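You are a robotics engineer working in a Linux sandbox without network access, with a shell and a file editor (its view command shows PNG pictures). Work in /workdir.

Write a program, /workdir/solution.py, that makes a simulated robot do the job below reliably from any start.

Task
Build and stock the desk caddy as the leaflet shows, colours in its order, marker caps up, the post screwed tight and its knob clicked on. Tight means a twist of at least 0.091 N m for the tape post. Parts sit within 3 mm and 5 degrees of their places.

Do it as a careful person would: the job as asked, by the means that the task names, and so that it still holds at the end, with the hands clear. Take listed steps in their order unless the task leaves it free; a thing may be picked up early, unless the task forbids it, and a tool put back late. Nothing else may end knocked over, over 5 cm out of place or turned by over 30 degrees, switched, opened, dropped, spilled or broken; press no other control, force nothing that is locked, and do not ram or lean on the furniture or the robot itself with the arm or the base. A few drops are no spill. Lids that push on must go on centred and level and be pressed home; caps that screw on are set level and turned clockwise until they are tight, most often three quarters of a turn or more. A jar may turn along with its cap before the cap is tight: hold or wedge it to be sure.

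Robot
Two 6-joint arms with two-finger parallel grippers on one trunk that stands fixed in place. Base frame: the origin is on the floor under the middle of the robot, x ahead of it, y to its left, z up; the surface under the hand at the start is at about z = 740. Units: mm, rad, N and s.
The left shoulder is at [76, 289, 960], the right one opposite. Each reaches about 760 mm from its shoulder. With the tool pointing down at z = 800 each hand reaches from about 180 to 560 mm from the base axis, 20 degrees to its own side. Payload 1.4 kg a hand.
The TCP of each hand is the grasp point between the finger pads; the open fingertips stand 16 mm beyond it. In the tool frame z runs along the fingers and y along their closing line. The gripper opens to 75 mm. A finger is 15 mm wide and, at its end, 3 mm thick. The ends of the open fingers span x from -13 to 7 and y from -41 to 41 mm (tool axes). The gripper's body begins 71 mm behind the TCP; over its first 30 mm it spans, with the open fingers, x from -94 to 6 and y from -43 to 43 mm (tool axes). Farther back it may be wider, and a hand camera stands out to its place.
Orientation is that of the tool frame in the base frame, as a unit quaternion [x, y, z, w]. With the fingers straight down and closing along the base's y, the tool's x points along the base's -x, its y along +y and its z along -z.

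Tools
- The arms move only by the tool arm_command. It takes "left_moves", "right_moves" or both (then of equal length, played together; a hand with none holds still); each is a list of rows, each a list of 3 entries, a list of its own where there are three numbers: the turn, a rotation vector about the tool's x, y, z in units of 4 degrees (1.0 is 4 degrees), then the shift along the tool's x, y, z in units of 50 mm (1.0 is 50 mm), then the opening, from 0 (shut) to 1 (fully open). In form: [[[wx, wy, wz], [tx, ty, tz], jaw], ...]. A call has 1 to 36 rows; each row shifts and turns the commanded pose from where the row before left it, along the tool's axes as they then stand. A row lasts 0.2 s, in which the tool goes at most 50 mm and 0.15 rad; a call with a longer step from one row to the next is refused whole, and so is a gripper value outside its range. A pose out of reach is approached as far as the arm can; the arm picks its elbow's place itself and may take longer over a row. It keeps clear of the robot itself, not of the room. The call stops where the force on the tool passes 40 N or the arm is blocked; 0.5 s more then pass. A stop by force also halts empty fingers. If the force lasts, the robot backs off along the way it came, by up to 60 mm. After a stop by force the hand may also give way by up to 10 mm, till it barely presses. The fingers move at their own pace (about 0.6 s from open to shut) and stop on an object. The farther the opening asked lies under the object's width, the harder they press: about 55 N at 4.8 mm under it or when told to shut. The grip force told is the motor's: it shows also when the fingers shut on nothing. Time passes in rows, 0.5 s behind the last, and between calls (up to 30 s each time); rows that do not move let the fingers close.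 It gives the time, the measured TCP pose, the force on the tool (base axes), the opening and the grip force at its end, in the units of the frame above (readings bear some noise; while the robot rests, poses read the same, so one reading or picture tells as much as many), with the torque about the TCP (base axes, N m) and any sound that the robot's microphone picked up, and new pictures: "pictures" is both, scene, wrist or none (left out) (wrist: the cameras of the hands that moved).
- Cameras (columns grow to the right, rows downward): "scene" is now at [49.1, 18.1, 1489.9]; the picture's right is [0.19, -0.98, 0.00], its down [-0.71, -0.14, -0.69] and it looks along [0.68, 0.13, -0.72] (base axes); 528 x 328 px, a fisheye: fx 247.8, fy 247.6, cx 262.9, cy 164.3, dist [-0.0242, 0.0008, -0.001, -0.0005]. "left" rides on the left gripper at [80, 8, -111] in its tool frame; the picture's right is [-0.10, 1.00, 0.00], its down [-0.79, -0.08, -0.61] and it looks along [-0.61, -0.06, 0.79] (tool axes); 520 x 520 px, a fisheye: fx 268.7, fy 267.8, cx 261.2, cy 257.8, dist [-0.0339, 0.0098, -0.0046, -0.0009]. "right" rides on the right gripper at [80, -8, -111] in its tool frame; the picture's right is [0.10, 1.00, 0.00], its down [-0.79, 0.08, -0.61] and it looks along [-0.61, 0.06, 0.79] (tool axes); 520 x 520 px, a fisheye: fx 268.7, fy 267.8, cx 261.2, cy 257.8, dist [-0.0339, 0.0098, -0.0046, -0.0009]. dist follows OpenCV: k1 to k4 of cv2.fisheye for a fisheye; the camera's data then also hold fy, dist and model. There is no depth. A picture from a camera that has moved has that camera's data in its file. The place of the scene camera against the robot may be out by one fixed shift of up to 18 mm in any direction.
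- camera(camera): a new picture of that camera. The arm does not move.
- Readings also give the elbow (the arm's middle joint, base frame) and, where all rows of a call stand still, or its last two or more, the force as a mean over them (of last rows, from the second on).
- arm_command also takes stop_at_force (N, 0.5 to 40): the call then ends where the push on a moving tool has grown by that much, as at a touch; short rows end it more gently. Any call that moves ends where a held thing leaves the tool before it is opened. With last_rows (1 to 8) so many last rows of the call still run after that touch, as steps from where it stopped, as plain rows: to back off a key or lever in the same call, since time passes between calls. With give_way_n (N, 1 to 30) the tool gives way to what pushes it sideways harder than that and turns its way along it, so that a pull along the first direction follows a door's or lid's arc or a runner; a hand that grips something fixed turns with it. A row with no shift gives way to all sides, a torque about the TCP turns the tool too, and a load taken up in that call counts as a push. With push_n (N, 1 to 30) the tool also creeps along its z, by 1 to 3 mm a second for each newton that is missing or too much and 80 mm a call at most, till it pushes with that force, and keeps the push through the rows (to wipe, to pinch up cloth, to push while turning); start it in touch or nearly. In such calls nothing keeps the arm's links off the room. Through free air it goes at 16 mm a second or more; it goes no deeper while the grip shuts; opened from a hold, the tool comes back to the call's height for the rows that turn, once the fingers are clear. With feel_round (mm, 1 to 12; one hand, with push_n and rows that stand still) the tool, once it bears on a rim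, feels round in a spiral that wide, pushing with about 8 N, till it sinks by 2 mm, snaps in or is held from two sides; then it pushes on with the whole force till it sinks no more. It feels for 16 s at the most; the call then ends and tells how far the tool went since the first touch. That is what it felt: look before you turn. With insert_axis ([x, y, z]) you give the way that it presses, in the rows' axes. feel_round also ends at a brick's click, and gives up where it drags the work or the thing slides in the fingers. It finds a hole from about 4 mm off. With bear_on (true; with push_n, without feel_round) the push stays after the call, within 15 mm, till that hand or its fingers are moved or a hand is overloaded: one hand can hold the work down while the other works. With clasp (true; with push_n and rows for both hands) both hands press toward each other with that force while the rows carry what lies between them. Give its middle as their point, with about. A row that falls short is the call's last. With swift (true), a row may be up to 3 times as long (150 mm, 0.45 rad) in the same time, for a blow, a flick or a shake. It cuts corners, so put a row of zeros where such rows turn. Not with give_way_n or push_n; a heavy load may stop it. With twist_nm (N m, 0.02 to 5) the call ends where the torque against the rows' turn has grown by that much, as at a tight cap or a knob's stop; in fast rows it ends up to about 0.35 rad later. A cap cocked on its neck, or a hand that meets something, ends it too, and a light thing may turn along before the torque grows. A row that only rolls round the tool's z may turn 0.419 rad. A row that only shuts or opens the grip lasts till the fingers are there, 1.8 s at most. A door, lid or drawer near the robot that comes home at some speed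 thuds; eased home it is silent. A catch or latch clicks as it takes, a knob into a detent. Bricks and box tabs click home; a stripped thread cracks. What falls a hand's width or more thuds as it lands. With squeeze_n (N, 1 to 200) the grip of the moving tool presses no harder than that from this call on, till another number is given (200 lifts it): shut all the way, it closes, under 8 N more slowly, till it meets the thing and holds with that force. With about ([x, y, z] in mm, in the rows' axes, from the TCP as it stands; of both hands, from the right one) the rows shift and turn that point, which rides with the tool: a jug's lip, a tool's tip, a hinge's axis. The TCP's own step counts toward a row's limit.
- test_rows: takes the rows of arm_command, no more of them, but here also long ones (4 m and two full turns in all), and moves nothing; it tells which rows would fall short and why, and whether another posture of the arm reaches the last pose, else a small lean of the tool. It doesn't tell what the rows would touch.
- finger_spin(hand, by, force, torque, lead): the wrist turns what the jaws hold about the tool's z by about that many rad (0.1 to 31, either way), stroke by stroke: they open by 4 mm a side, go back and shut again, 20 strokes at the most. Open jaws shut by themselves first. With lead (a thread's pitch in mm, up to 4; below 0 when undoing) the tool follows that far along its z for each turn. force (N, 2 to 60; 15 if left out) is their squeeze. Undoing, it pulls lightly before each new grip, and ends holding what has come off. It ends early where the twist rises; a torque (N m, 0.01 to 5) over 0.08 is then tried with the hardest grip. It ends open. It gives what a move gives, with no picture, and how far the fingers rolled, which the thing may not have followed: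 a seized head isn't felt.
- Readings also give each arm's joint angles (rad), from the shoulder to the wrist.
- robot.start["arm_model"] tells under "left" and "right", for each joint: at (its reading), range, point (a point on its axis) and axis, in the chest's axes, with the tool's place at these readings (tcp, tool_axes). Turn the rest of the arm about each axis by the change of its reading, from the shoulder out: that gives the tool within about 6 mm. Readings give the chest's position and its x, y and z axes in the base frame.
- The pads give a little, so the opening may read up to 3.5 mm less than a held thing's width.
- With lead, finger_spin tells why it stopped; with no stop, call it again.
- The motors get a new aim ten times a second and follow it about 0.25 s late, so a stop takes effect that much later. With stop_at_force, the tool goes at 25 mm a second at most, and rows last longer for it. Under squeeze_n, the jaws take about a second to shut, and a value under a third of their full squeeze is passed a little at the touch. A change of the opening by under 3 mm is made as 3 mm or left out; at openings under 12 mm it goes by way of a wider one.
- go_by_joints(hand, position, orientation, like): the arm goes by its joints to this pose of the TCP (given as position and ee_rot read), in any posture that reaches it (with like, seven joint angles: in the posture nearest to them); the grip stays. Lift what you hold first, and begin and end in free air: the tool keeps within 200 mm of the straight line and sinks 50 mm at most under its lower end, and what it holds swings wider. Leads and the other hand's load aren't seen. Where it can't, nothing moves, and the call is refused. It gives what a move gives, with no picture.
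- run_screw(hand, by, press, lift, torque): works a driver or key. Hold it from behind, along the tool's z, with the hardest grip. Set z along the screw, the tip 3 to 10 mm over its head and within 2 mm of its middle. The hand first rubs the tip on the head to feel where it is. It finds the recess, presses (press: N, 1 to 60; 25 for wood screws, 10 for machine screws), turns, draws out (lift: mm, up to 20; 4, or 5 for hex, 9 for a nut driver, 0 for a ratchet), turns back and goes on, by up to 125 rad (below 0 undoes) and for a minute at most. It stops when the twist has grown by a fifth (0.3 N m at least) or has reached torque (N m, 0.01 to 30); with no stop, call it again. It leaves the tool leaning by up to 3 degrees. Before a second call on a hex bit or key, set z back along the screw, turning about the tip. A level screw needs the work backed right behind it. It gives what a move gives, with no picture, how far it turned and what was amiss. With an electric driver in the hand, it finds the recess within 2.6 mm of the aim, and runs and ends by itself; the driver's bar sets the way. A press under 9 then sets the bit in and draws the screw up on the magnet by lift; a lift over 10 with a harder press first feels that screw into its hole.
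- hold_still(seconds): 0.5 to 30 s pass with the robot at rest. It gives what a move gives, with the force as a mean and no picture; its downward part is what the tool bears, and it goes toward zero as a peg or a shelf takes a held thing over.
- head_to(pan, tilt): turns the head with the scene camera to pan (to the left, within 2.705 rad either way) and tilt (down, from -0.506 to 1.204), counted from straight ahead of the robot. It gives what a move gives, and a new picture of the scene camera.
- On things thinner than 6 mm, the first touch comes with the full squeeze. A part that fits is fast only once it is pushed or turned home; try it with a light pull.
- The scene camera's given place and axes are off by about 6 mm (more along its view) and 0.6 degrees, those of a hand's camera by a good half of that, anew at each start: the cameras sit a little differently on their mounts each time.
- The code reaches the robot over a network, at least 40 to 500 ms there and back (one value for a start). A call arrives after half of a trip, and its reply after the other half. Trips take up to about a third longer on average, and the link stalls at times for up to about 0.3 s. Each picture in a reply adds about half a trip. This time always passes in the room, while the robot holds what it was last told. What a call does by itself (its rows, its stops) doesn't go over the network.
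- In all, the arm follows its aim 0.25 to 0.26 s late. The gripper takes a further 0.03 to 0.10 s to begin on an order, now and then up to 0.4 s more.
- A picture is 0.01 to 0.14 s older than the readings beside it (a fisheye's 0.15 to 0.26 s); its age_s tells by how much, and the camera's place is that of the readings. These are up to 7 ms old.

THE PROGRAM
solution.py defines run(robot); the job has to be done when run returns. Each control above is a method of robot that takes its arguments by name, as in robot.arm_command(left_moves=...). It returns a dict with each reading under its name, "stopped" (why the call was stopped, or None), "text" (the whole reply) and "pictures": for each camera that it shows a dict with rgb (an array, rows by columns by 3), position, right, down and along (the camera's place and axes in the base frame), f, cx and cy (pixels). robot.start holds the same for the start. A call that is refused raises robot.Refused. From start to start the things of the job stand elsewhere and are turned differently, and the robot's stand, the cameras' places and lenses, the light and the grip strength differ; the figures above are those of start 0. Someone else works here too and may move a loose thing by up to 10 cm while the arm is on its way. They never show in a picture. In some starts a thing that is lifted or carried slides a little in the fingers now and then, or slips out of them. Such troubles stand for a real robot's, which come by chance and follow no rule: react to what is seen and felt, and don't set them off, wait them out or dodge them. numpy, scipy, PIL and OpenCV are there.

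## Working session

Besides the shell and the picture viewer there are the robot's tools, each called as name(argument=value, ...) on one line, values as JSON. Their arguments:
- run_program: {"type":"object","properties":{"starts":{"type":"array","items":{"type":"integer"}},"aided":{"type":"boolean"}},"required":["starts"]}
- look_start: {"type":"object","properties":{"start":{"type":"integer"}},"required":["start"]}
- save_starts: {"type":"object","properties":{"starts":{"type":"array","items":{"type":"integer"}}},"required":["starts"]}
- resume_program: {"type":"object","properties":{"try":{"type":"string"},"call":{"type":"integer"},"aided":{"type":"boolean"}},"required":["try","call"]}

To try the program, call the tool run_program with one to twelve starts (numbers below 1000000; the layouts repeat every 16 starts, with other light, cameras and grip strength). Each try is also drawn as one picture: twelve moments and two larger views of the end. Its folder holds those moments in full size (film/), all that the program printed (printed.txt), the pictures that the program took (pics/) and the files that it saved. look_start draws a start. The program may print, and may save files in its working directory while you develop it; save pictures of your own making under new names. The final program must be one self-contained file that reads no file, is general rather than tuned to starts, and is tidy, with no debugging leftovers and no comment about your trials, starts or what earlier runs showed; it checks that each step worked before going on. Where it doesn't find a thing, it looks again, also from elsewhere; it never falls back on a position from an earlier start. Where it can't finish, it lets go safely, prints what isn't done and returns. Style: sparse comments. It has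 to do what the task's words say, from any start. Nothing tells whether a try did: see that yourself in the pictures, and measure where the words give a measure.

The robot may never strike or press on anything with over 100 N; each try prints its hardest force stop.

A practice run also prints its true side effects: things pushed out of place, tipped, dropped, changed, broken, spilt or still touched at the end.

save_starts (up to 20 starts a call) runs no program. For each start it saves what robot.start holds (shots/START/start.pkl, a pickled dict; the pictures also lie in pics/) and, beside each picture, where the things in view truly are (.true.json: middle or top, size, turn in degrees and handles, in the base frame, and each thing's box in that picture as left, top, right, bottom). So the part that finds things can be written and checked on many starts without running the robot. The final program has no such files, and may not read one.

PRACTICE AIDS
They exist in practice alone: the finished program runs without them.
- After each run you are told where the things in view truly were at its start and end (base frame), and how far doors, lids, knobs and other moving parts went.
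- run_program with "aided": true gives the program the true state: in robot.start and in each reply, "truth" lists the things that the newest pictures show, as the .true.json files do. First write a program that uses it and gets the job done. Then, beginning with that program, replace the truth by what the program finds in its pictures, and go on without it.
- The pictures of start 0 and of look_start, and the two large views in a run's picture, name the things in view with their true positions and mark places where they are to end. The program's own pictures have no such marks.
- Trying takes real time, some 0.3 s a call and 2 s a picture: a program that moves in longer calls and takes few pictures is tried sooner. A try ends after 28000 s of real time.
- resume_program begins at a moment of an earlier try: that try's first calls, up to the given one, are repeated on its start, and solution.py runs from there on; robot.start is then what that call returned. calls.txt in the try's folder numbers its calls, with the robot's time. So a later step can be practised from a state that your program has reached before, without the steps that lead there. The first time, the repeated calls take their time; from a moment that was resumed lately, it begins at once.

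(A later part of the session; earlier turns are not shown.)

View /workdir/tmp/a.png

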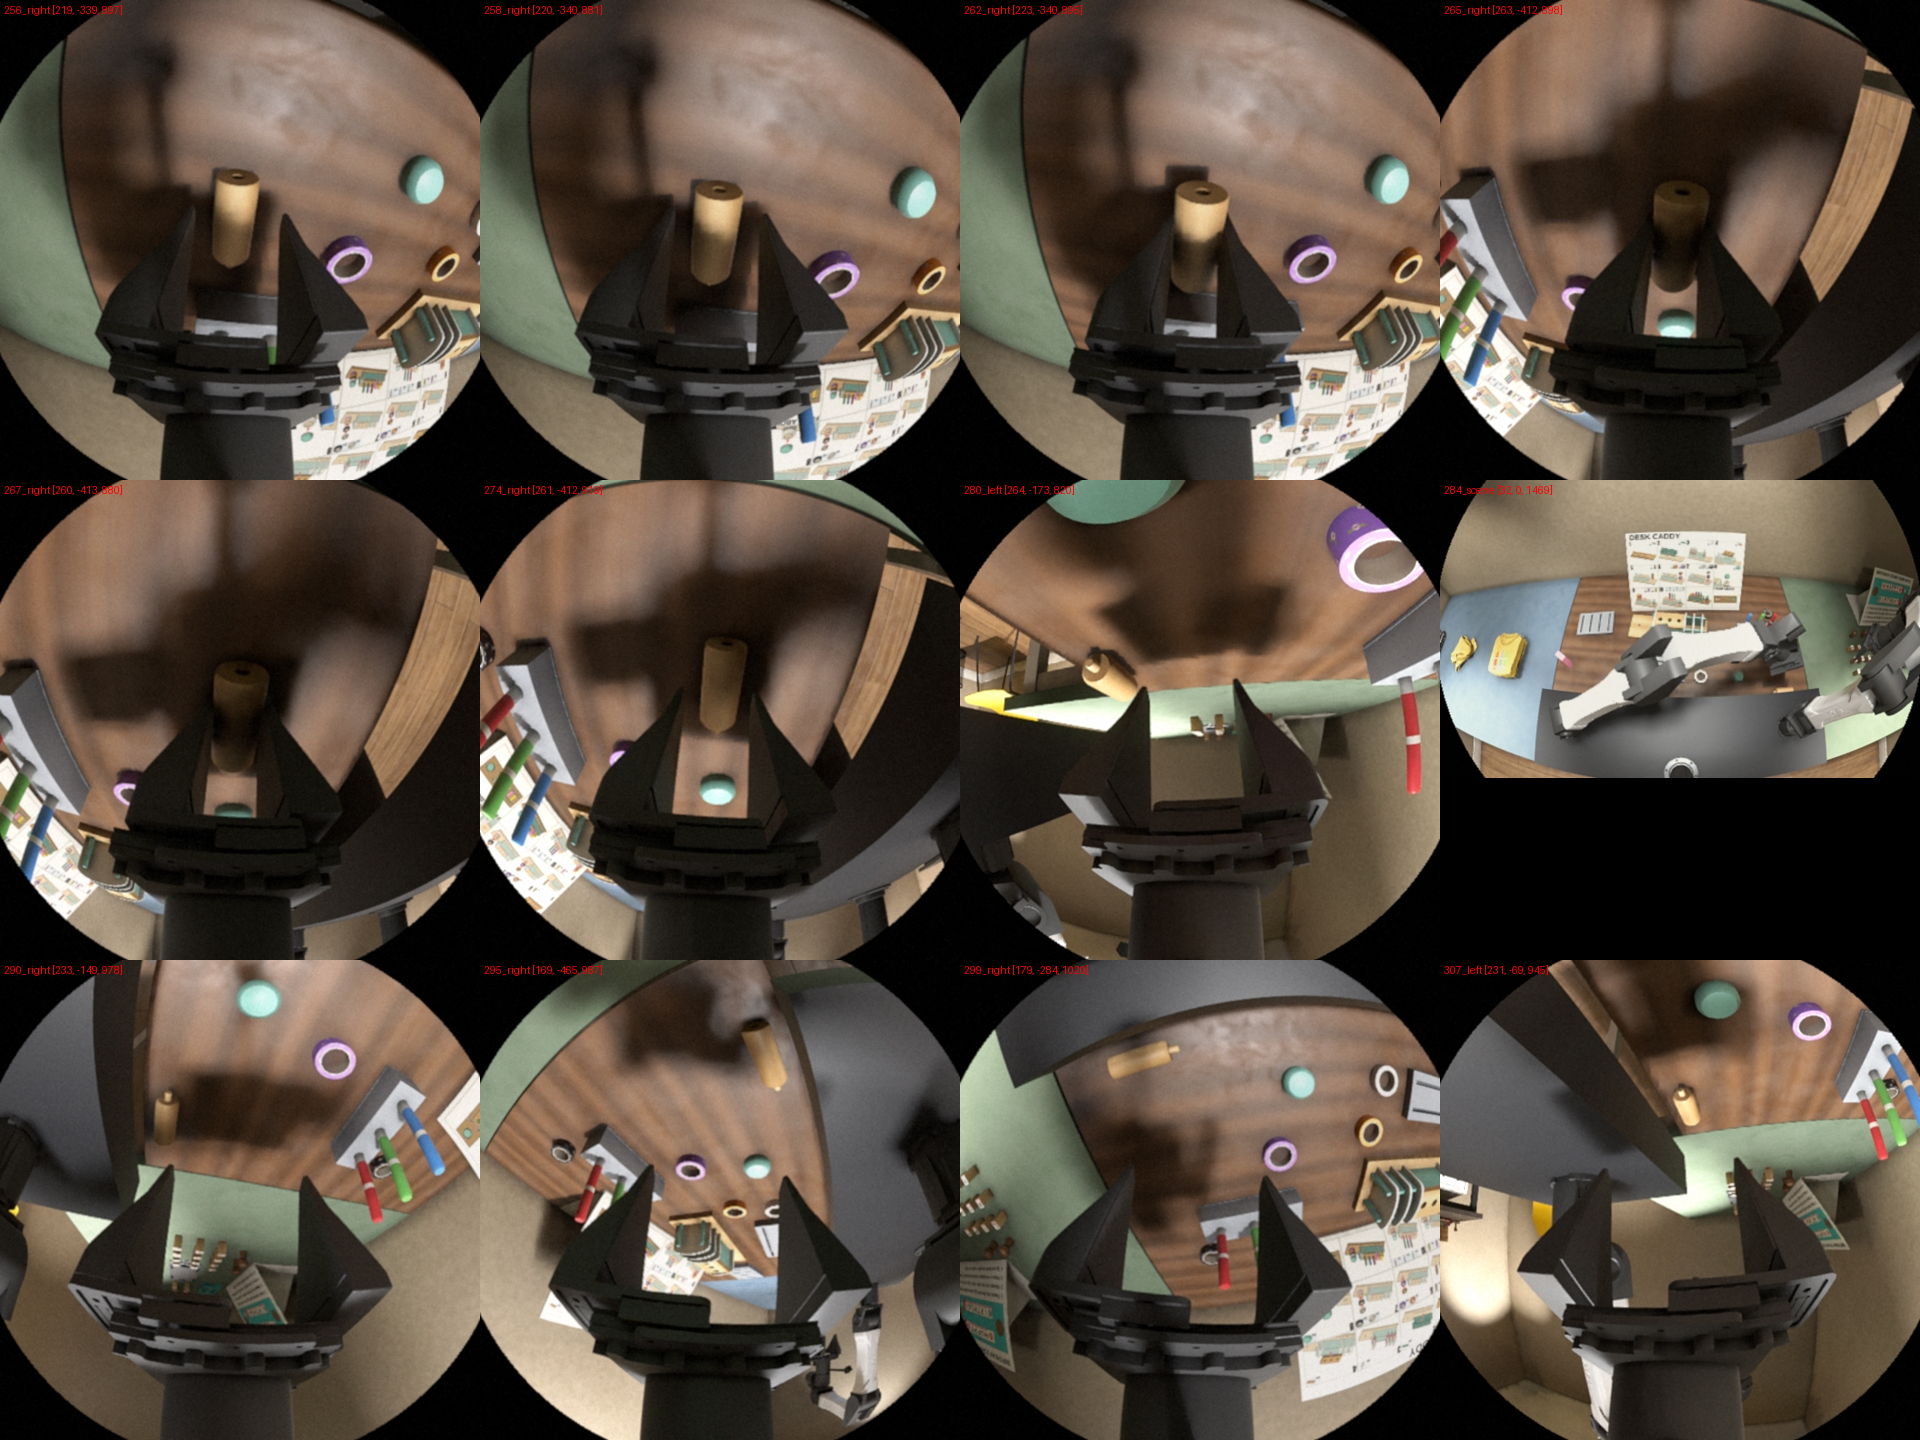

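```bash
cd /workdir; cat dev/src/j_lookout.py; cat dev/lib.py
```

```text
# ---------------------------------------------------------------- keeping track of things

SURVEY = (((340, 430, 960), 10, 0, 0), ((470, 400, 960), -15, 22, 10), ((440, 170, 990), 15, 20, -10), ((330, 170, 950), -35, 0, 0))
LANDMARKS = ("leaflet", "base", "long rack", "cross rack", "marker rack", "plate")
LOOKOUTS = grid((300, 520), (-420, -140, 140, 420), [TABLE])
IN_RACK = loose(0.5, 0.1, 0.5, 0.3)
RACKS = {
    "long wall": ("long rack", "teal", grid([0], LONG_RACK, [RACK_FLOOR]), (11.3, "y")),
    "cross wall": ("cross rack", "cream", grid([0], CROSS_RACK, [RACK_FLOOR]), (11.0, "xy")),
    "marker": ("marker rack", PALETTES["marker"], grid(MARKER_RACK, [0], [RACK_FLOOR]), (30.3, "xy")),
}


class Site(namedtuple("Site", "parent local entries", defaults=[()])):
    """A place for a thing, on another or on the table. Its entries are the heights over it at which the thing
    has to find its way in, each with the directions in which the fit is close."""

    @property
    def top(self):
        return self.entries[0][0] if self.entries else 0.0

    def pose(self):
        return self.local if self.parent is None else self.parent.pose() @ self.local

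    def axes(self):
        return (np.eye(4) if self.parent is None else self.parent.pose()) @ frame(self.local[:3, 3])

    def off_by(self, offsets):
        """The poses of a thing that is off this place by some motions, given in upright axes."""
        return self.axes() @ offsets @ frame(R=self.local[:3, :3])

    def offset(self, thing):
        return inverse(self.axes()) @ thing.pose() @ frame(R=self.local[:3, :3].T)

    def raised(self, height):
        return Site(self.parent, shifted(self.local, height * Z), [(entry - height, way) for entry, way in self.entries])

    def turned(self, symmetry):
        return self._replace(local=self.local @ symmetry)

    def error(self, thing):
        """How far a thing is from here, in mm and degrees. It may seem a little too deep, but can't be."""
        offsets = inverse(self.pose() @ SYMMETRIES[thing.kind]) @ thing.pose()
        offset = offsets[np.argmax(offsets[:, 0, 0])]
        tilt = angle_between(offset[:3, 2], Z) if len(offsets) > 2 else norm(rotvec(offset[:3, :3]))
        away = apply(offset, thing.shape.centre) - thing.shape.centre
        return norm(away + np.clip(-away[2], 0, 3) * Z), tilt / DEG

    def holds(self, thing, mm=3.0, degrees=5.0):
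        return thing.known and np.all(np.less(self.error(thing), (mm, degrees)))


def seen(thing):
    """Whether the last picture shows a thing beyond doubt. Shade hides colours, but a groove has the edges of a wall."""
    match = thing.match
    if (match is None or match.share < 0.2) and any(seen(part) and part.match.count > 40 for part in thing.family()[1:]):
        return True
    return match is not None and match.fits and (match.colour > 0.08 or match.edges > 0.6 and thing.kind != "long wall")


def vote(thing):
    """1 if the last picture bears a thing out, -1 if it speaks against it, 0 if too little of it shows."""
    share = thing.match.share if thing.match else 0.0
    return int(share > 0.15) if seen(thing) else -int(share > 0.3)


class Lookout(Rig):
    def __init__(self, robot):
        super().__init__(robot)
        add, self.berths, self.table = self.world.add, {}, None
        for kind, colour in (("leaflet", "white"), ("base", "wood"), ("plate", "wood"), ("post", "wood"), ("knob", "teal"),
                             *[("memo", PALETTES["memo"])] * 2, *[("roll", PALETTES["roll"] + ("grey",))] * 4):
            add(kind, colour)
        for kind, (rack, colour, places, entry) in RACKS.items():
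            rack = add(rack, "grey")
            self.berths[kind] = [Site(rack, frame(place) @ turn, [entry]) for place in places for turn in SPINS[::12 if kind == "long wall" else 24]]
            for place in places:
                add(kind, colour, rack, frame(place), IN_RACK)
        self.base, rack = self.things("base")[0], self.things("long rack")[0]
        self.berths["cross wall"] += [Site(rack, frame(place), [(11.3, "y")]) for place in grid((-50, 50), LONG_RACK, [RACK_FLOOR])]

    def things(self, kind, colour=None):
        return [thing for thing in self.world.things if thing.kind == kind and colour in (None, thing.colour)]

    def look(self, arm=None):
        picture = super().look(arm)
        for thing in self.world.things:
            if thing.parent is None and thing.match and thing.match.share > 0.7:
                thing.misses = 0 if thing.match.fits or thing.match.colour > 0.3 else thing.misses + 1
                if thing.misses: note("    miss", thing, thing.match, thing.misses, "far", norm(thing.centre() - picture.eye))  #D
        return picture

    def survey(self):
        """Finds all things; gives the pictures taken."""
        for arm in self.arms:
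            self.step_aside(arm)
        pictures = [self.look()]
        self.find_missing(pictures, LANDMARKS)
        self.world.look(pictures[0])
        self.mind_wall()
        for arm in self.arms:
            for view, arm.jaw in zip(SURVEY, (FULL_OPENING, 35, 35, FULL_OPENING)):
                self.travel(arm, tool_pose(arm.side, *view))
                pictures.append(self.look(arm))
            self.step_aside(arm)
        search = Search(self.world, pictures)
        for thing in self.world.present():
            if thing.kind in LANDMARKS[1:]:
                search.revise(thing)
        if not self.find_missing(pictures, USUAL_RESTS):
            pictures += [picture for point in LOOKOUTS for picture in self.inspect(point, 1)]
            if not self.find_missing(pictures, USUAL_RESTS):
                raise Trouble("not found: " + ", ".join(thing.kind for thing in self.world.things if not thing.known))
        self.mind_wall()
        self.mind_edges()
        for thing in self.world.things:
            self.tell_ends(thing, pictures)
        search = Search(self.world, pictures)
        for kind, colours in PALETTES.items():
            search.name_colours(self.things(kind), colours)
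        return pictures

    def mind_wall(self):
        """The leaflet's stand backs on the wall of the room."""
        leaflet = self.things("leaflet")[0]
        self.world.back_wall = leaflet.pose()[0, 3] + LEAFLET_DEPTH if leaflet.known else WORK_AREA[1][0] - 150

    def mind_edges(self):
        """The table is only known to reach as far as things rest on it."""
        places = [thing.centre()[:2] for thing in self.world.things]
        self.table = np.min(places, 0) + 10, np.max(places, 0) - 10

    def tell_ends(self, thing, pictures):
        """Makes sure which end is which of a long wall, or of the post where it lies."""
        if thing.kind == "long wall" or thing.kind == "post" and thing.pose()[2, 2] < 0.7:
            for count in (2, 4):
                if Search(self.world, pictures).face_right(thing):
                    return
                pictures = pictures + self.inspect(thing.centre(), count)
            Search(self.world, pictures).face_right(thing)

    def find_missing(self, pictures, kinds):
        search = Search(self.world, pictures)
        for kind in sorted(kinds, key=(LANDMARKS + ("memo", "knob", "post", "roll")).index):
            if not all(thing.known for thing in self.things(kind)):
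                search.find(self.things(kind))
                note("find", kind, np.array(search.last) * 100)  #D
        return all(thing.known for thing in self.world.things)

    def read_leaflet(self, pictures):
        """The order of the colours of each kind."""
        leaflet = self.things("leaflet")[0]
        for _ in range(3):
            search = Search(self.world, pictures)
            readings = {kind: search.read_order(leaflet, DRAWN[kind], colours) for kind, colours in PALETTES.items()}
            note("leaflet", readings)  #D
            if min(clearness for _, clearness in readings.values()) > 0.1:
                return {kind: order for kind, (order, _) in readings.items()}
            pictures = pictures + self.inspect(apply(leaflet.pose() @ LEAFLET_PLANE, (20, 90, 0)))
        raise Trouble("the leaflet can't be read")

    def keep_track(self):
        """Follows up loose things that no longer show where they were."""
        self.look()
        for thing in self.world.present():
            if thing.parent is None and thing.misses >= 2:
                thing.loosen(loose(4, 0, 0, 3))
                self.inspect(thing.centre(), 1)
                note("check", thing, thing.match)  #D
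                if not seen(thing):
                    try:
                        self.find_again(thing)
                    except Trouble:
                        thing.known, thing.misses = True, -1000

    def views(self, point, count, way=np.zeros(3)):
        """Free hands, and poses in which their cameras see a place from different sides, or along some way past the other hand."""
        turns = np.array([tool_pose(1, (0, 0, 0), yaw, lean) for yaw in range(-180, 180, 20) for lean in (0, 20, 40)])
        options = []
        for arm in self.arms:
            if not arm.held:
                eye = arm.camera.local[:3, 3]
                tools = np.concatenate([shifted(turns, point - turns[:, :3, :3] @ (eye + far * unit((-0.3, 0, 0.95)))) for far in (270, 340)])
                eases, qs = ease(arm, tools)
                use = np.flatnonzero((eases > 0.1) & (tools[:, 2, 3] > TABLE + 140) & (arm.mishaps_at(tools) == 0))
                gaps = Obstacles(arm, other_arm=way.any()).gaps(qs[use], hand_solids(FULL_OPENING)) if len(use) else []
                for i in use[np.greater(gaps, 20)]:
                    sight = point - apply(tools[i], eye)
                    merit = eases[i] - norm(sight) / 150 + 5 * abs(unit(sight) @ way) + 3 * in_view(arm, tools[i], point)
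                    options.append((merit, arm, tools[i], unit(sight)))
        chosen = []
        for _ in range(count if options else 0):
            chosen.append(max(options, key=lambda o: o[0] + 3 * min((norm(o[3] - c[3]) for c in chosen), default=0)))
        return sorted([view[1:3] for view in chosen], key=lambda view: view[0].side)

    def inspect(self, point, count=3):
        pictures = []
        for arm, tool in self.views(point, count):
            arm.jaw = FULL_OPENING
            self.travel(arm, tool)
            pictures.append(self.look(arm))
        return pictures

    def still_seated(self, thing):
        """Whether a half-hidden thing shows in its rack or on the caddy after all."""
        votes = 0
        for arm, tool in self.views(thing.centre(), 3):
            arm.jaw = FULL_OPENING
            self.travel(arm, tool)
            thing.root().loosen(loose(1, 0, 0, 1))
            thing.known = True
            self.look(arm)
            note("  seated?", thing, thing.match)  #D
            thing.known, votes = False, votes + vote(thing)
        thing.known = votes > 0
        return thing.known

    def find_again(self, thing, sites=()):
        """Looks for a thing that is not where it was: first near there, then all over the table."""
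        last = np.append(thing.centre()[:2], TABLE + 20)
        stuck = [site.raised(height).pose() for site in sites for height in np.arange(site.top, 0, -10)]
        stuck += [shifted(thing.pose(), (TABLE + height - thing.lowest()) * Z) for height in range(0, 81, 8)]
        sites = [*sites, *self.berths.get(thing.kind, [])]
        pictures, thing.known = [], False
        for points, area in (([last], (last[:2] - 150, last[:2] + 150)), (LOOKOUTS, WORK_AREA)):
            for point in points:
                pictures += self.inspect(point, 3 if len(points) == 1 else 1)
            for arm in self.arms:
                self.step_aside(arm)
            pictures.append(self.look())
            search = Search(self.world, pictures)
            search.find_fallen(thing, area, [site.pose() for site in sites if site.parent.known], stuck)
            note("find again", thing, np.array(search.last), thing.known and thing.pose()[:3])  #D
            if thing.known:
                self.tell_ends(thing, pictures)
                for site in sites:
                    if site.holds(thing):
                        thing.put(site.parent, site.local, loose(1, 1.5, 1.5, 1.5))
            if thing.known or thing.parent and self.still_seated(thing):
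                return
        raise Trouble(f"the {thing} is nowhere to be seen")
import sys,glob,pickle,time,os
sys.path.insert(0,'/workdir/dev')
for _f in sorted(glob.glob('/workdir/dev/src/*.py')): exec(compile(open(_f).read(),_f,'exec'))
from PIL import Image
np.set_printoptions(precision=2,suppress=True,linewidth=200)
def save(im,path): Image.fromarray(np.clip(np.asarray(im),0,255).astype(np.uint8)).save(path)
def tile(ims,n):
    ims=list(ims); h=max(i.shape[0] for i in ims); w=max(i.shape[1] for i in ims)
    ims=[np.pad(i,((0,h-i.shape[0]),(0,w-i.shape[1]),(0,0))) for i in ims]
    while len(ims)%n: ims.append(ims[0]*0)
    return np.vstack([np.hstack(ims[i:i+n]) for i in range(0,len(ims),n)])
def survey_log(s): return pickle.load(open(glob.glob(f'/workdir/runs/01[01]_start{s}')[0]+'/log.pkl','rb'))
def draw(world,pic,bodies=None,k=2,gam=0.7,box=None,col=(255,0,0)):
    im=cv2.resize((255*(pic.rgb/255.)**gam).astype(np.uint8),None,fx=k,fy=k,interpolation=cv2.INTER_CUBIC)
    if bodies is None:
        bodies=world.present()+[f for a in world.arms if a.camera is pic.camera for f in a.fingers]
    for o in (world.outlines(pic,bodies) if bodies else []):
        for u in (o.uv+.5)*k-.5: cv2.circle(im,(int(round(u[0])),int(round(u[1]))),1 if k>3 else 0,col,-1)
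    if box is not None: im=im[max(0,int(box[1]*k)):int(box[3]*k),max(0,int(box[0]*k)):int(box[2]*k)]
    return np.ascontiguousarray(np.rot90(im,2)) if pic.rgb.shape[0]==520 else im
def yaw_of(T): return np.arctan2(T[1,0],T[0,0])
def truth_of(r):
    T={}
    for t in r.get('truth',[]): T.setdefault(t['name'],[]).append(t)
    return T
def tpose(ts,z=740):
    c=np.mean([t['centre'] for t in ts],0); return flat(c[0],c[1],z,ts[0]['yaw']*DEG)
# ---- dev harness
LOG={'f':None,'n':0,'calls':0}
def note(*a):
    if LOG['f']: print('[%d]'%LOG['calls'],*[fmt(x) for x in a],file=LOG['f'],flush=True)
def fmt(x):
    if isinstance(x,Match): return '<e%.2f c%.2f s%.2f n%d%s>'%(x.edges,x.colour,x.share,x.count,'' if x.fits else ' NO')
    if isinstance(x,(float,np.floating)): return '%.2f'%x
    if isinstance(x,np.ndarray): return '('+' '.join('%.1f'%v for v in x.ravel())+')'
    return x
WATCH=set()
def record(job,tool,r):
    with open('stiff.pkl','ab') as f:
        for a in job.arms: pickle.dump((LOG['calls'],tool,a.side,joints_for(a.side,a.command)[0],joints_for(a.side,read_pose(r,a.name))[0],r[a.name+'_force'],r[a.name+'_wrist_torque'],r.get(a.name+'_mean force'),r['stopped']),f)
def odd(tool,r):
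    new=[k for k in r if not k.startswith(('left','right','chest','head')) and k not in('stopped','text','clock','pictures','truth')]
    if new: note('ODD',{k:r[k] for k in new})
    for t in r.get('truth',[]):
        if t['name'] in WATCH: note('TRUTH',t)
    if r['stopped']: note('STOPPED',r['stopped'])
def snap(job,pic):
    if LOG['f']:
        ok,png=cv2.imencode('.png',pic.rgb)
        d=dict(f=pic.focus[0],fy=pic.focus[1],cx=pic.middle[0],cy=pic.middle[1],dist=pic.distortion)
        pickle.dump((job.world,pic.camera,d,png),open('ov/%04d.pkl'%LOG['calls'],'wb'))
def unsnap(run,call,start='*'):
    w,cam,d,png=pickle.load(open(glob.glob(f'/workdir/runs/{run:03d}_start{start}/ov/{call:04d}.pkl')[0],'rb'))
    d['rgb']=cv2.imdecode(png,1); return w,Picture(d,cam)
def show(job,pic):
    if LOG['f']:
        cv2.imwrite('ov/%04d.jpg'%LOG['calls'],draw(job.world,pic,k=2)[...,::-1],[cv2.IMWRITE_JPEG_QUALITY,92])
class Counted:
    def __init__(s,robot): s.r=robot; s.start=robot.start; s.Refused=robot.Refused; s.last=robot.start
    def __getattr__(s,n):
        def f(**k):
            LOG['calls']+=1; s.last=getattr(s.r,n)(**k)
            if s.last.get('truth') and s.last.get('pictures'):
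                with open('truth.pkl','ab') as g: pickle.dump((LOG['calls'],s.last['truth']),g)
            return s.last
        return f
def checkpoint(job,tag):
    r,job.robot=job.robot,None; pickle.dump((LOG['calls'],tag,job),open('ck_%04d.pkl'%LOG['calls'],'wb')); job.robot=r; note('=== checkpoint',tag)
def begin(robot,ck=None):
    LOG['f']=open('log.txt','w'); LOG['calls']=0; os.makedirs('ov',exist_ok=True); robot=Counted(robot)
    if ck is None: return Job(robot),0
    LOG['calls'],tag,job=pickle.load(open(ck,'rb')); job.robot=robot; return job,tag

ROLL_COLOURS,MEMO_COLOURS,MARKER_COLOURS=(PALETTES[k] for k in('roll','memo','marker'))

# ---- practice-only faults
import traceback
class Faulty(Job):
    drops={}; moves={}; twists={}
    def now(s): return min(i for i in range(99) if i not in s.placed)
    def follow(s,arm,qs,free=True,newtons=0.0):
        if arm.held and traceback.extract_stack()[-2].name=='travel' and s.now() in s.drops:
            k=max(2,int(len(qs)*s.drops.pop(s.now()))); super().follow(arm,qs[:k]); note('TROUBLE (injected drop)',arm.held,arm.held.centre())
            arm.jaw=min(75,arm.width+25); s.play(arm,arm.rows([arm.command]*3),squeeze_n=200); arm.jaw=0; s.play(arm,arm.rows([arm.command]*5),squeeze_n=20); qs=qs[k:]
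        return super().follow(arm,qs,free,newtons)
    def shove(s,t):
        rng=np.random.default_rng(s.now()); O=Obstacles(s.arms[0],t.family(),other_arm=False)
        for _ in range(300):
            d=rng.uniform(25,90)*rot(Z,rng.uniform(0,7))@X; T=shifted(turned(t.local,rng.normal()*0.2*Z,t.centre()),d)
            if O.tree.query(apply(T,t.shape.skin))[0].min()>12 and 230<T[0,3]<620: t.local=T; note('TROUBLE (injected move)',t,d); return
    def fetch(s,things,site,afresh):
        m=s.moves.pop(s.now(),None)
        if m: s.shove(s.base if m=='base' else things[0].root())
        arm,site=super().fetch(things,site,afresh)
        k=s.twists.pop(s.now(),None)
        if k: arm.held.local=turned(arm.held.local,k*DEG*Y,PAD); note('TROUBLE (injected pivot)',k)
        return arm,site
def start_number(): return int(os.getcwd().split('start')[-1])
def faulty(job,drops={},moves={},twists={}):
    job.__class__=Faulty; job.twists=dict(twists); job.drops=dict(drops); job.moves=dict(moves); return job
class Probing(Job):
    def take_step(s,i):
        if not s.attempt and i not in s.placed:
            st=s.steps[i]; g=s.world.add(st.kind,s.things(st.kind,st.colour)[0].colour,s.base,st.site.local,loose(1,1.5,1,1)); g.known=False
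            try: note('PROBE absent',g,s.still_seated(g))
            finally: s.world.things.remove(g)
        super().take_step(i)
        t=s.placed[i]; t.known=False
        try: note('PROBE present',t,s.still_seated(t))
        finally: t.known=True
    def check_caddy(s):
        super().check_caddy()
        if not getattr(s,'forced',0):
            s.forced=1
            for i in (1,3,8,13): s.placed.pop(i).known=False
```

```bash
cd /workdir; cat dev/src/h_plan.py
```

```text
# ---------------------------------------------------------------- clearance, paths and grasps

PAD, BACK_OFF = np.array([0.0, 0, 7]), 45.0
SPINS = np.array([flat(0, 0, 0, a) for a in np.arange(24) * np.pi / 12])
SYMMETRIES = {"long wall": SPINS[:1], "cross wall": SPINS[::12], "plate": SPINS[::12], "memo": SPINS[::12], "base": SPINS[:1],
              "post": SPINS, "knob": SPINS, "roll": SPINS, "marker": SPINS}
Grasp = namedtuple("Grasp", "tool width opening cost slack skew", defaults=[0.0, np.zeros(3)])
Reach = namedtuple("Reach", "score tool symmetry")
Meeting = namedtuple("Meeting", "score given taken symmetry pose")


class Trouble(Exception):
    """A step has not worked; it may be tried again."""


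def pinches(closing, up, width, spare, points, leans, flips=(1,), lean_cost=0.5):
    """Grasps across an axis at some points (x, y, z and a cost), leaning about that axis by so many degrees."""
    grasps = []
    for (*point, cost), lean, flip in product(points, leans, flips):
        z, y = rot(closing, lean * DEG) @ -up, flip * closing
        R = np.array([np.cross(y, z), y, z]).T
        grasps.append(Grasp(frame(point - R @ PAD, R), width, min(FULL_OPENING, width + spare), cost + lean_cost * min(abs(lean) / 45, 1.5) ** 1.5))
    return grasps


def awkward(grasps, variants):
    """Grasps for tight spots: shallower, with another opening, less room, or askew by some degrees about the thing's axes."""
    return [g._replace(tool=g.tool @ frame(-back * Z), opening=opening, slack=slack, skew=sign * np.multiply(skew, DEG),
                       cost=g.cost + 0.5 + norm(skew) / 40 + back / 15 + slack / 3)
            for g, (back, opening, skew), slack in product(grasps, variants, (0.0, 3.0)) for sign in (1, -1)[:1 + any(skew)]]


def by_the_edges(height, places):
    """Grasps for a wall that lies flat, with the very tips of the fingers."""
    return [grasp._replace(slack=slack, cost=grasp.cost + slack / 3) for side, slack in product((1, -1), (2.0, 5.0)) for grasp in pinches(
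        Z, side * Y, height, 16, [(x, 7.6 * side, height / 2, 0) for x in places], range(-45, 46, 15), (1, -1), 1.0)]


def before_shutting(grasp):
    """The tool's pose against the thing at first; a thing that is taken askew turns as the jaws shut."""
    return turned(grasp.tool, grasp.skew, apply(grasp.tool, PAD)) if grasp.skew.any() else grasp.tool


LEANS, ALL_ROUND, SQUARE = [*range(-50, 51, 10), -45, 45], [*range(-180, 180, 10), -135, -45, 45, 135], (0, 0, 0)
GRASPS = {
    "long wall": pinches(Y, Z, 5, 20, [(x, 0, WALL_TOP - 13, abs(x) / 60) for x in (-38, -6, 3, 15, 30, 50)], LEANS, (1, -1)),
    "cross wall": pinches(Y, Z, 5, 18, [(0, 0, 55, 0), (-13, 0, 54, 0.3), (13, 0, 54, 0.3)], LEANS),
    "plate": pinches(Y, Z, 55.4, 20, [(x, 0, 16, abs(x) / 50) for x in (-30, -15, 0, 15, 30)], LEANS, lean_cost=0.8),
    "memo": pinches(Y, Z, 41.6, 24, [(0, 0, 71, 0)], LEANS) + pinches(X, Z, 20.7, 24, [(0, 0, 71, 0.2), (0, 0, 76, 0.6)], LEANS),
    "post": pinches(Y, Z, 2 * POST_RADIUS, 24, [(0, 0, z, 0) for z in (24, 38, 52)], ALL_ROUND, lean_cost=0.2),
    "knob": pinches(Y, Z, 2 * KNOB_RADIUS, 24, [(0, 0, 11, 0), (0, 0, 12, 0.1), (0, 0, 13.5, 0.3)], LEANS),
    "roll": pinches(Y, Z, 42, 24, [(0, 0, 11.5, 0), (0, 0, 13.5, 0.2)], LEANS),
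    "marker": pinches(Y, Z, 2 * MARKER_RADIUS, 20, [(0, 0, 108, 0), (0, 0, 92, 0.3), (0, 0, 78, 0.6)], LEANS),
}
AWKWARD = {
    "long wall": by_the_edges(WALL_TOP, (-38, -8, 15, 40)),
    "cross wall": by_the_edges(65.8, (-12, 0, 12)),
    "plate": awkward(GRASPS["plate"], [(0, 75, (roll, 0, yaw)) for yaw in (0, 12, 24) for roll in (0, 7, -7)[:2 + bool(yaw)]])
    + awkward(pinches(Y, Z, 55.4, 0, [(x, 0, z, 0) for x, z in ((-30, 5), (0, 5), (30, 5), (-35, 11), (35, 11))], ALL_ROUND), [(0, 75, SQUARE)]),
    "memo": [grasp for axis, width in ((Y, 41.6), (X, 20.7)) for grasp in awkward(
        pinches(axis, Z, width, 0, [(0, 0, z, 0) for z in (20, 45, 68)], ALL_ROUND), [(back, width + 20, SQUARE) for back in (0, 4)])],
    "post": awkward(GRASPS["post"], [(5, 41, SQUARE), (0, 52, 15 * X), (5, 48, 15 * X), (4, 60, 30 * X)]),
    "knob": awkward(pinches(Y, Z, 2 * KNOB_RADIUS, 0, [(0, 0, z, 0) for z in (7, 12)], ALL_ROUND), [(0, 55, SQUARE), (4, 49, SQUARE), (4, 49, 7 * Z)]),
    "roll": awkward(pinches(Y, Z, 42, 0, [(0, 0, z, 0) for z in (8, 12.5)], ALL_ROUND), [(0, 60, SQUARE), (4, 53, SQUARE), (4, 53, 7 * Z)]),
    "marker": awkward(pinches(Y, Z, 2 * MARKER_RADIUS, 0, [(0, 0, z, 0) for z in (45, 70, 98)], ALL_ROUND), [(back, 30, SQUARE) for back in (4, 6.5)]),
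}
GRASPS = {kind: grasps + [grasp._replace(slack=2.5, cost=grasp.cost + 1.4) for grasp in grasps] for kind, grasps in GRASPS.items()}
IN_PASSING = {"long wall": [grasp for end in (1, -1) for grasp in pinches(Y, Z, 5, 20, [(78 * end, 0, 22, 0)], (70 * end, 90 * end), (1, -1))]}
SCREWING = pinches(Y, Z, 2 * POST_RADIUS, 24, [(0, 0, 52, 0)], range(-40, 41, 10), lean_cost=1.5)


def ease(arm, tools):
    """How comfortably an arm reaches poses: 1 at best, negative if it doesn't; and the readings there."""
    q, spare = arm.joints_to(tools)
    room = np.minimum(q - JOINT_LOW, JOINT_HIGH - q) - (0.04, 0.04, 0.04, 0.04, 0.25, 0.05)
    return np.minimum(np.minimum((spare - 7) / 30, room.min(-1) / 0.25), 1), q


def mast_gap(P):
    return norm(P[..., :2] - MAST) - 70


def trunk_gap(side, P):
    """How far points are from the robot's deck and mast and from the arm's own shoulder."""
    beyond = np.stack([P[..., 0], np.abs(P[..., 1]), P[..., 2]], -1) - DECK_CORNER
    return np.min([norm(np.maximum(beyond, 0)) + np.minimum(beyond.max(-1), 0), mast_gap(P), norm(P[..., :2] - shoulder(side)[:2]) - 68], 0)


def in_view(arm, tool, point):
    return not DECK.hides(apply(tool, arm.camera.local[:3, 3]), point[None], 5.0)[0]


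def hand_solids(width):
    """The hand's convex bodies, each with its pose in the tool's axes and the room that it needs."""
    fingers = [(solid, frame(sign * width / 2 * Y), room) for kind, sign in (("left finger", -1), ("right finger", 1))
               for solid, room in zip(SHAPES[kind].solids, (1.0, 1.5, 3.0))]
    return fingers + [(solid, np.eye(4), 5.0) for solid in SHAPES["palm"].solids]


def carried(thing, local):
    return [(solid, local, 0.0) for solid in thing.shape.solids]


class Obstacles:
    """What one arm may hit, as points."""

    def __init__(self, arm, without=(), more=(), other_arm=True):
        self.arm, world = arm, arm.world
        holders = (None,) + (tuple(a for a in world.arms if a is not arm) if other_arm else ())
        clouds = [apply(t.pose(), t.shape.skin) for t in world.things if t.root().parent in holders and t not in without]
        clouds += [apply(pose, solid.coat) for other in holders[1:] for _, solid, pose in other.solids()]
        self.points = np.concatenate([[-1e3 * X], *clouds, *more])
        self.tree = cKDTree(self.points)

    def room_gap(self, P):
        return np.minimum(P[..., 2] - TABLE, self.arm.world.back_wall - P[..., 0])

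    def gaps(self, qs, solids, enough=25.0):
        """How far the arm stays from everything at each set of readings, beyond the room that it needs."""
        arm = self.arm
        tools, balls, (readings, joints, _) = arm.true_pose(qs), arm.balls(qs), linkage(arm.side, qs)
        gaps = np.min([self.tree.query(balls)[0], self.room_gap(balls), mast_gap(balls)], (0, 2)) - BALL_RADIUS - 5
        gaps = np.minimum(np.minimum(gaps, enough), trunk_gap(arm.side, joints[:, 4]) - 65 - arm.berth)
        for solid, local, room in solids:
            near = trunk_gap(arm.side, apply(readings @ local, solid.centre[None])[:, 0]) - solid.radius - arm.berth < gaps
            gaps[near] = np.minimum(gaps[near], trunk_gap(arm.side, apply(readings[near] @ local, solid.coat)).min(1) - arm.berth)
            poses = tools @ local
            gaps = np.minimum(gaps, self.room_gap(apply(poses, solid.points)).min(1) - room)
            centres = apply(poses, solid.centre[None])[:, 0]
            for i in np.flatnonzero(self.tree.query(centres)[0] - solid.radius - room < gaps):
                near = self.points[self.tree.query_ball_point(centres[i], solid.radius + room + max(gaps[i], 0))]
                gaps[i] = min(gaps[i], solid.distance(apply(inverse(poses[i]), near)).min(initial=np.inf) - room)
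        return gaps


def joint_line(arm, a, b, stride=35.0):
    """Readings from a (left out) to b, each a row's way from the last."""
    tools = linkage(arm.side, np.linspace(a, b, 9))[0]
    steps = np.array([twist(inverse(A) @ B) for A, B in zip(tools, tools[1:])])
    count = int(8 * max(norm(steps[:, :3]).max() / stride, norm(steps[:, 3:]).max() / (stride / 290))) + 1
    return np.linspace(a, b, count + 1)[1:]


def plan_path(arm, goal, solids):
    """Readings that lead from the present ones to a goal in a wide berth, or None."""
    obstacles, rng, start = Obstacles(arm), arm.world.rng, arm.angles()
    ends = np.array([start, goal])
    at_ends, end_points = np.minimum(obstacles.gaps(ends, solids), 12), arm.true_pose(ends)[:, :3, 3]

    def raised(q, height):
        tool = arm.true_pose(q)
        inward = unit((shoulder(arm.side) - tool[:3, 3]) * (1, 1, 0))
        eases, qs = ease(arm, np.array([shifted(tool, h * (Z + t * inward)) for h in (height, height / 2) for t in (0, 0.3, 0.8, -0.4)]))
        return qs[eases > 0][0] if height and eases.max() > 0 else q

    def escape(q, urge):
        """Small steps up and out of a tight spot."""
        way = [q]
        for _ in range(14):
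            tries = np.clip(way[-1] + 0.07 * unit(rng.normal(size=(40, 6))), JOINT_LOW + 0.05, JOINT_HIGH - 0.05)
            tries = tries[joints_for(arm.side, linkage(arm.side, tries)[0])[1] > 6]
            if len(tries):
                way.append(tries[np.argmax(obstacles.gaps(tries, solids, 30) + urge * arm.true_pose(tries)[:, 2, 3])])
        return way[::2]

    def routes():
        heights = sorted(product((0, 50, 110, 180), repeat=2), key=sum)
        for a, b in heights:
            yield [start, raised(start, a), raised(goal, b), goal]
        for urge in (0.3, 0.1, 0.03, 0.2):
            out, back = escape(start, urge), escape(goal, urge)[::-1]
            for a, b in heights:
                yield [*out, raised(out[-1], a), raised(back[0], b), *back]
            for _ in range(15):
                a, b = raised(out[-1], rng.uniform(0, 150)), raised(back[0], rng.uniform(0, 150))
                yield [*out, a, np.clip((a + b) / 2 + rng.normal(size=6) * 0.45, JOINT_LOW + 0.1, JOINT_HIGH - 0.1), b, *back]

    hand = np.concatenate([apply(local, solid.points) for solid, local, _ in solids])
    end_lows, least, best = apply(arm.true_pose(ends), hand)[..., 2].min(1), np.inf, None
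    for count, stops in enumerate(routes()):
        legs = [(a, b) for a, b in zip(stops, stops[1:]) if a is not b]
        fine = [joint_line(arm, a, b, 18.0) for a, b in legs]
        tools, gaps = arm.true_pose(np.concatenate(fine)), obstacles.gaps(np.concatenate(fine), solids)
        away, aside = (norm((tools[:, None, :3, 3] - end_points)[..., :n]) for n in (3, 2))
        too_low = np.minimum((end_lows + 0.8 * aside - 15).min(1), TABLE + 85) - apply(tools, hand)[..., 2].min(1)
        shortfall = max((np.minimum((at_ends - 1.5 + 0.2 * away).min(1), 22) - gaps).max(), 0.2 * too_low.max())
        if shortfall < least and (gaps > np.minimum((np.minimum(at_ends, 0.6 * at_ends) - 1.5 + 0.06 * away).min(1), 10)).all():
            rooms = [part.min() for part in np.split(gaps, np.cumsum([len(line) for line in fine])[:-1])]
            least, best = shortfall, np.concatenate([joint_line(arm, *leg, np.clip(14 + 2 * room, 14, 35)) for leg, room in zip(legs, rooms)])
        if least <= (0 if count < 15 else 6 if count < 31 else 1e3):
            break
    return best


class Station:
    """How one arm can have its hand on a thing that is at a certain pose, coming from above."""

    def __init__(self, arm, thing, pose, lift, spare=None, wary=True):
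        self.arm, self.thing, self.pose, self.lift, self.spare, self.wary = arm, thing, pose, lift, spare, wary
        self.symmetries = SYMMETRIES[thing.kind]
        self.rated = {}

    @cached_property
    def obstacles(self):
        return Obstacles(self.arm, [self.thing], [apply(self.pose, self.thing.shape.skin)], other_arm=False)

    def eases(self, grasps):
        """For each grasp and each way round the ease of reaching, the readings from low to high, and the tool's pose."""
        tools = [before_shutting(grasp) if self.spare is None else grasp.tool for grasp in grasps]
        tools = self.pose @ self.symmetries @ np.array(tools)[:, None]
        down = tools[..., 2, 2] < -0.45
        eases, qs = np.full(down.shape, -1.0), np.zeros(down.shape + (3, 6))
        found, qs[down] = ease(self.arm, np.stack([shifted(tools[down], t * self.lift * Z) for t in (0, 0.5, 1)], 1))
        eases[down] = found.min(1) - 2 * self.wary * (self.arm.mishaps_at(shifted(tools[down], self.lift * Z)) >= 2)
        return eases + [[grasp.slack / 20] for grasp in grasps], qs, tools

    def reach(self, grasp):
        """The best way to have a grasp here, or None."""
        if id(grasp) not in self.rated:
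            (eases, qs, tools), best = (a[0] for a in self.eases([grasp])), None
            solids = hand_solids(grasp.opening if self.spare is None else min(FULL_OPENING, grasp.width + self.spare))
            for i in np.argsort(-eases):
                if eases[i] <= 0 or (best and best.score >= eases[i] - 0.05):
                    break
                if all(self.obstacles.gaps(q[None], solids, 1.0)[0] > -grasp.slack for q in qs[i]):
                    hidden = not in_view(self.arm, tools[i], apply(self.pose, self.thing.shape.centre))
                    score = eases[i] - 0.08 * (6 - self.roominess(qs[i, :1], solids)) - 0.6 * hidden
                    if not best or score > best.score:
                        best = Reach(score, tools[i], self.symmetries[i])
            self.rated[id(grasp)] = (grasp, best)
        return self.rated[id(grasp)][1]

    def priced(self, grasps):
        """The grasps that can be had here, each the cheaper the better it suits."""
        usable = [grasp for grasp, eases in zip(grasps, self.eases(grasps)[0]) if eases.max() > 0 and self.reach(grasp)]
        return [grasp._replace(cost=grasp.cost - self.reach(grasp).score) for grasp in usable]

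    def roominess(self, qs, solids):
        return self.obstacles.gaps(qs, solids[1:3] + solids[4:], 6.0)[0]


def best_grasp(stations, grasps, beat=-np.inf):
    """The grasp that suits one arm best at all of its stations, with its score, if that beats a given one."""
    best = (-np.inf, None)
    if not grasps:
        return best
    eases = np.array([station.eases(grasps)[0].max(1) for station in stations])
    hopes = np.where(eases.min(0) > 0, eases.sum(0) - [grasp.cost for grasp in grasps], -np.inf)
    for i in np.argsort(-hopes):
        if hopes[i] <= max(best[0], beat):
            break
        if all(station.reach(grasps[i]) for station in stations):
            score = sum(station.reach(grasps[i]).score for station in stations) - grasps[i].cost
            best = max(best, (score, grasps[i]), key=lambda b: b[0])
    return best


def hands_apart(given, taken, tool):
    """The gap between two hands on one thing, the second with a pose in the first one's axes."""
    first = [apply(local, solid.coat) for width in (given.width, given.opening) for solid, local, _ in hand_solids(width)]
    P = apply(inverse(tool), np.concatenate(first))
    return min(solid.distance(P - local[:3, 3]).min() for width in (taken.width, taken.opening) for solid, local, _ in hand_solids(width))


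def best_meeting(giver, thing, givens, taker, takens):
    """The best pair of grasps, and a pose of the thing in the air, for passing it from one hand to the other; or None."""
    rng, pairs, best = giver.world.rng, [], None
    for given, taken in product(sorted(givens, key=lambda grasp: grasp.cost)[:40], takens):
        angles = np.arccos(np.clip((SYMMETRIES[thing.kind] @ taken.tool)[:, :3, 2] @ given.tool[:3, 2], -1, 1)) / DEG
        pairs += [(given.cost + taken.cost + abs(angle - 105) / 50 + rng.random() / 2, given, taken, symmetry)
                  for angle, symmetry in zip(angles, SYMMETRIES[thing.kind]) if 55 < angle < 170]
    stances = np.array([frame(rng.uniform((300, -70, 890), (520, 70, 1020)), rot(rng.uniform((-0.5, -1.2, -0.5), (0.5, 0.3, 0.5)), 1.0)) for _ in range(400)])
    obstacles = [Obstacles(arm, [thing], other_arm=False) for arm in (giver, taker)]
    for cost, given, taken, symmetry in sorted(pairs, key=lambda pair: pair[0])[:2500]:
        if best and best.score > 1.5 - cost:
            break
        tools = np.array([given.tool, symmetry @ taken.tool])
        up, left = -unit(tools[:, :3, 2].sum(0)), giver.side * unit(tools[1, :3, 2] - tools[0, :3, 2])
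        poses = stances @ inverse(frame(tools[:, :3, 3].mean(0), np.array([np.cross(left, up), left, up]).T))
        eases, qs = zip(*(ease(arm, poses @ np.array([tool, tool @ frame(-BACK_OFF * Z)])[:, None]) for arm, tool in zip((giver, taker), tools)))
        eases = np.min(eases, (0, 1))
        i = np.argmax(eases)
        if eases[i] > 0.15 and (gap := hands_apart(given, taken, inverse(tools[0]) @ tools[1])) > 3:
            solids = hand_solids(FULL_OPENING) + carried(thing, inverse(given.tool)), hand_solids(FULL_OPENING)
            score = eases[i] + min(gap, 10) / 10 - cost
            if (not best or score > best.score) and min(o.gaps(q[:, i], s).min() for o, q, s in zip(obstacles, qs, solids)) > 15:
                best = Meeting(score, given, taken, symmetry, poses[i])
    return best


def best_arc(arms, post):
    """The hand and the grasp with which a standing post is best turned, and the tool's poses about its foot, clockwise."""
    turns, options, foot = spin(2, -np.arange(0, 360, 5) * DEG), [], post.pose()[:3, 3]
    for arm in arms:
        obstacles = Obstacles(arm, [post], other_arm=False)
        for grasp in SCREWING:
            tools = np.array([frame(R=R) for R in turns]) @ grasp.tool
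            eases, qs = ease(arm, shifted(tools, foot))
            eases[ease(arm, shifted(tools, foot + 35 * Z))[0] < 0] = 0
            for i in np.flatnonzero(eases > 0.15):
                eases[i] *= obstacles.gaps(qs[i:i + 1], hand_solids(grasp.opening), 5.0)[0] > 3
            for first, count in product(range(len(turns)), (6, 9, 12, 15, 18, 21)):
                arc = (first + np.arange(count + 1)) % len(turns)
                if eases[arc].min() > 0.15:
                    options.append((np.log(count) + eases[arc].min() - grasp.cost, arm, grasp, tools[arc]))
    if not options:
        raise Trouble("no hand can turn the post")
    return max(options, key=lambda option: option[0])[1:]
```

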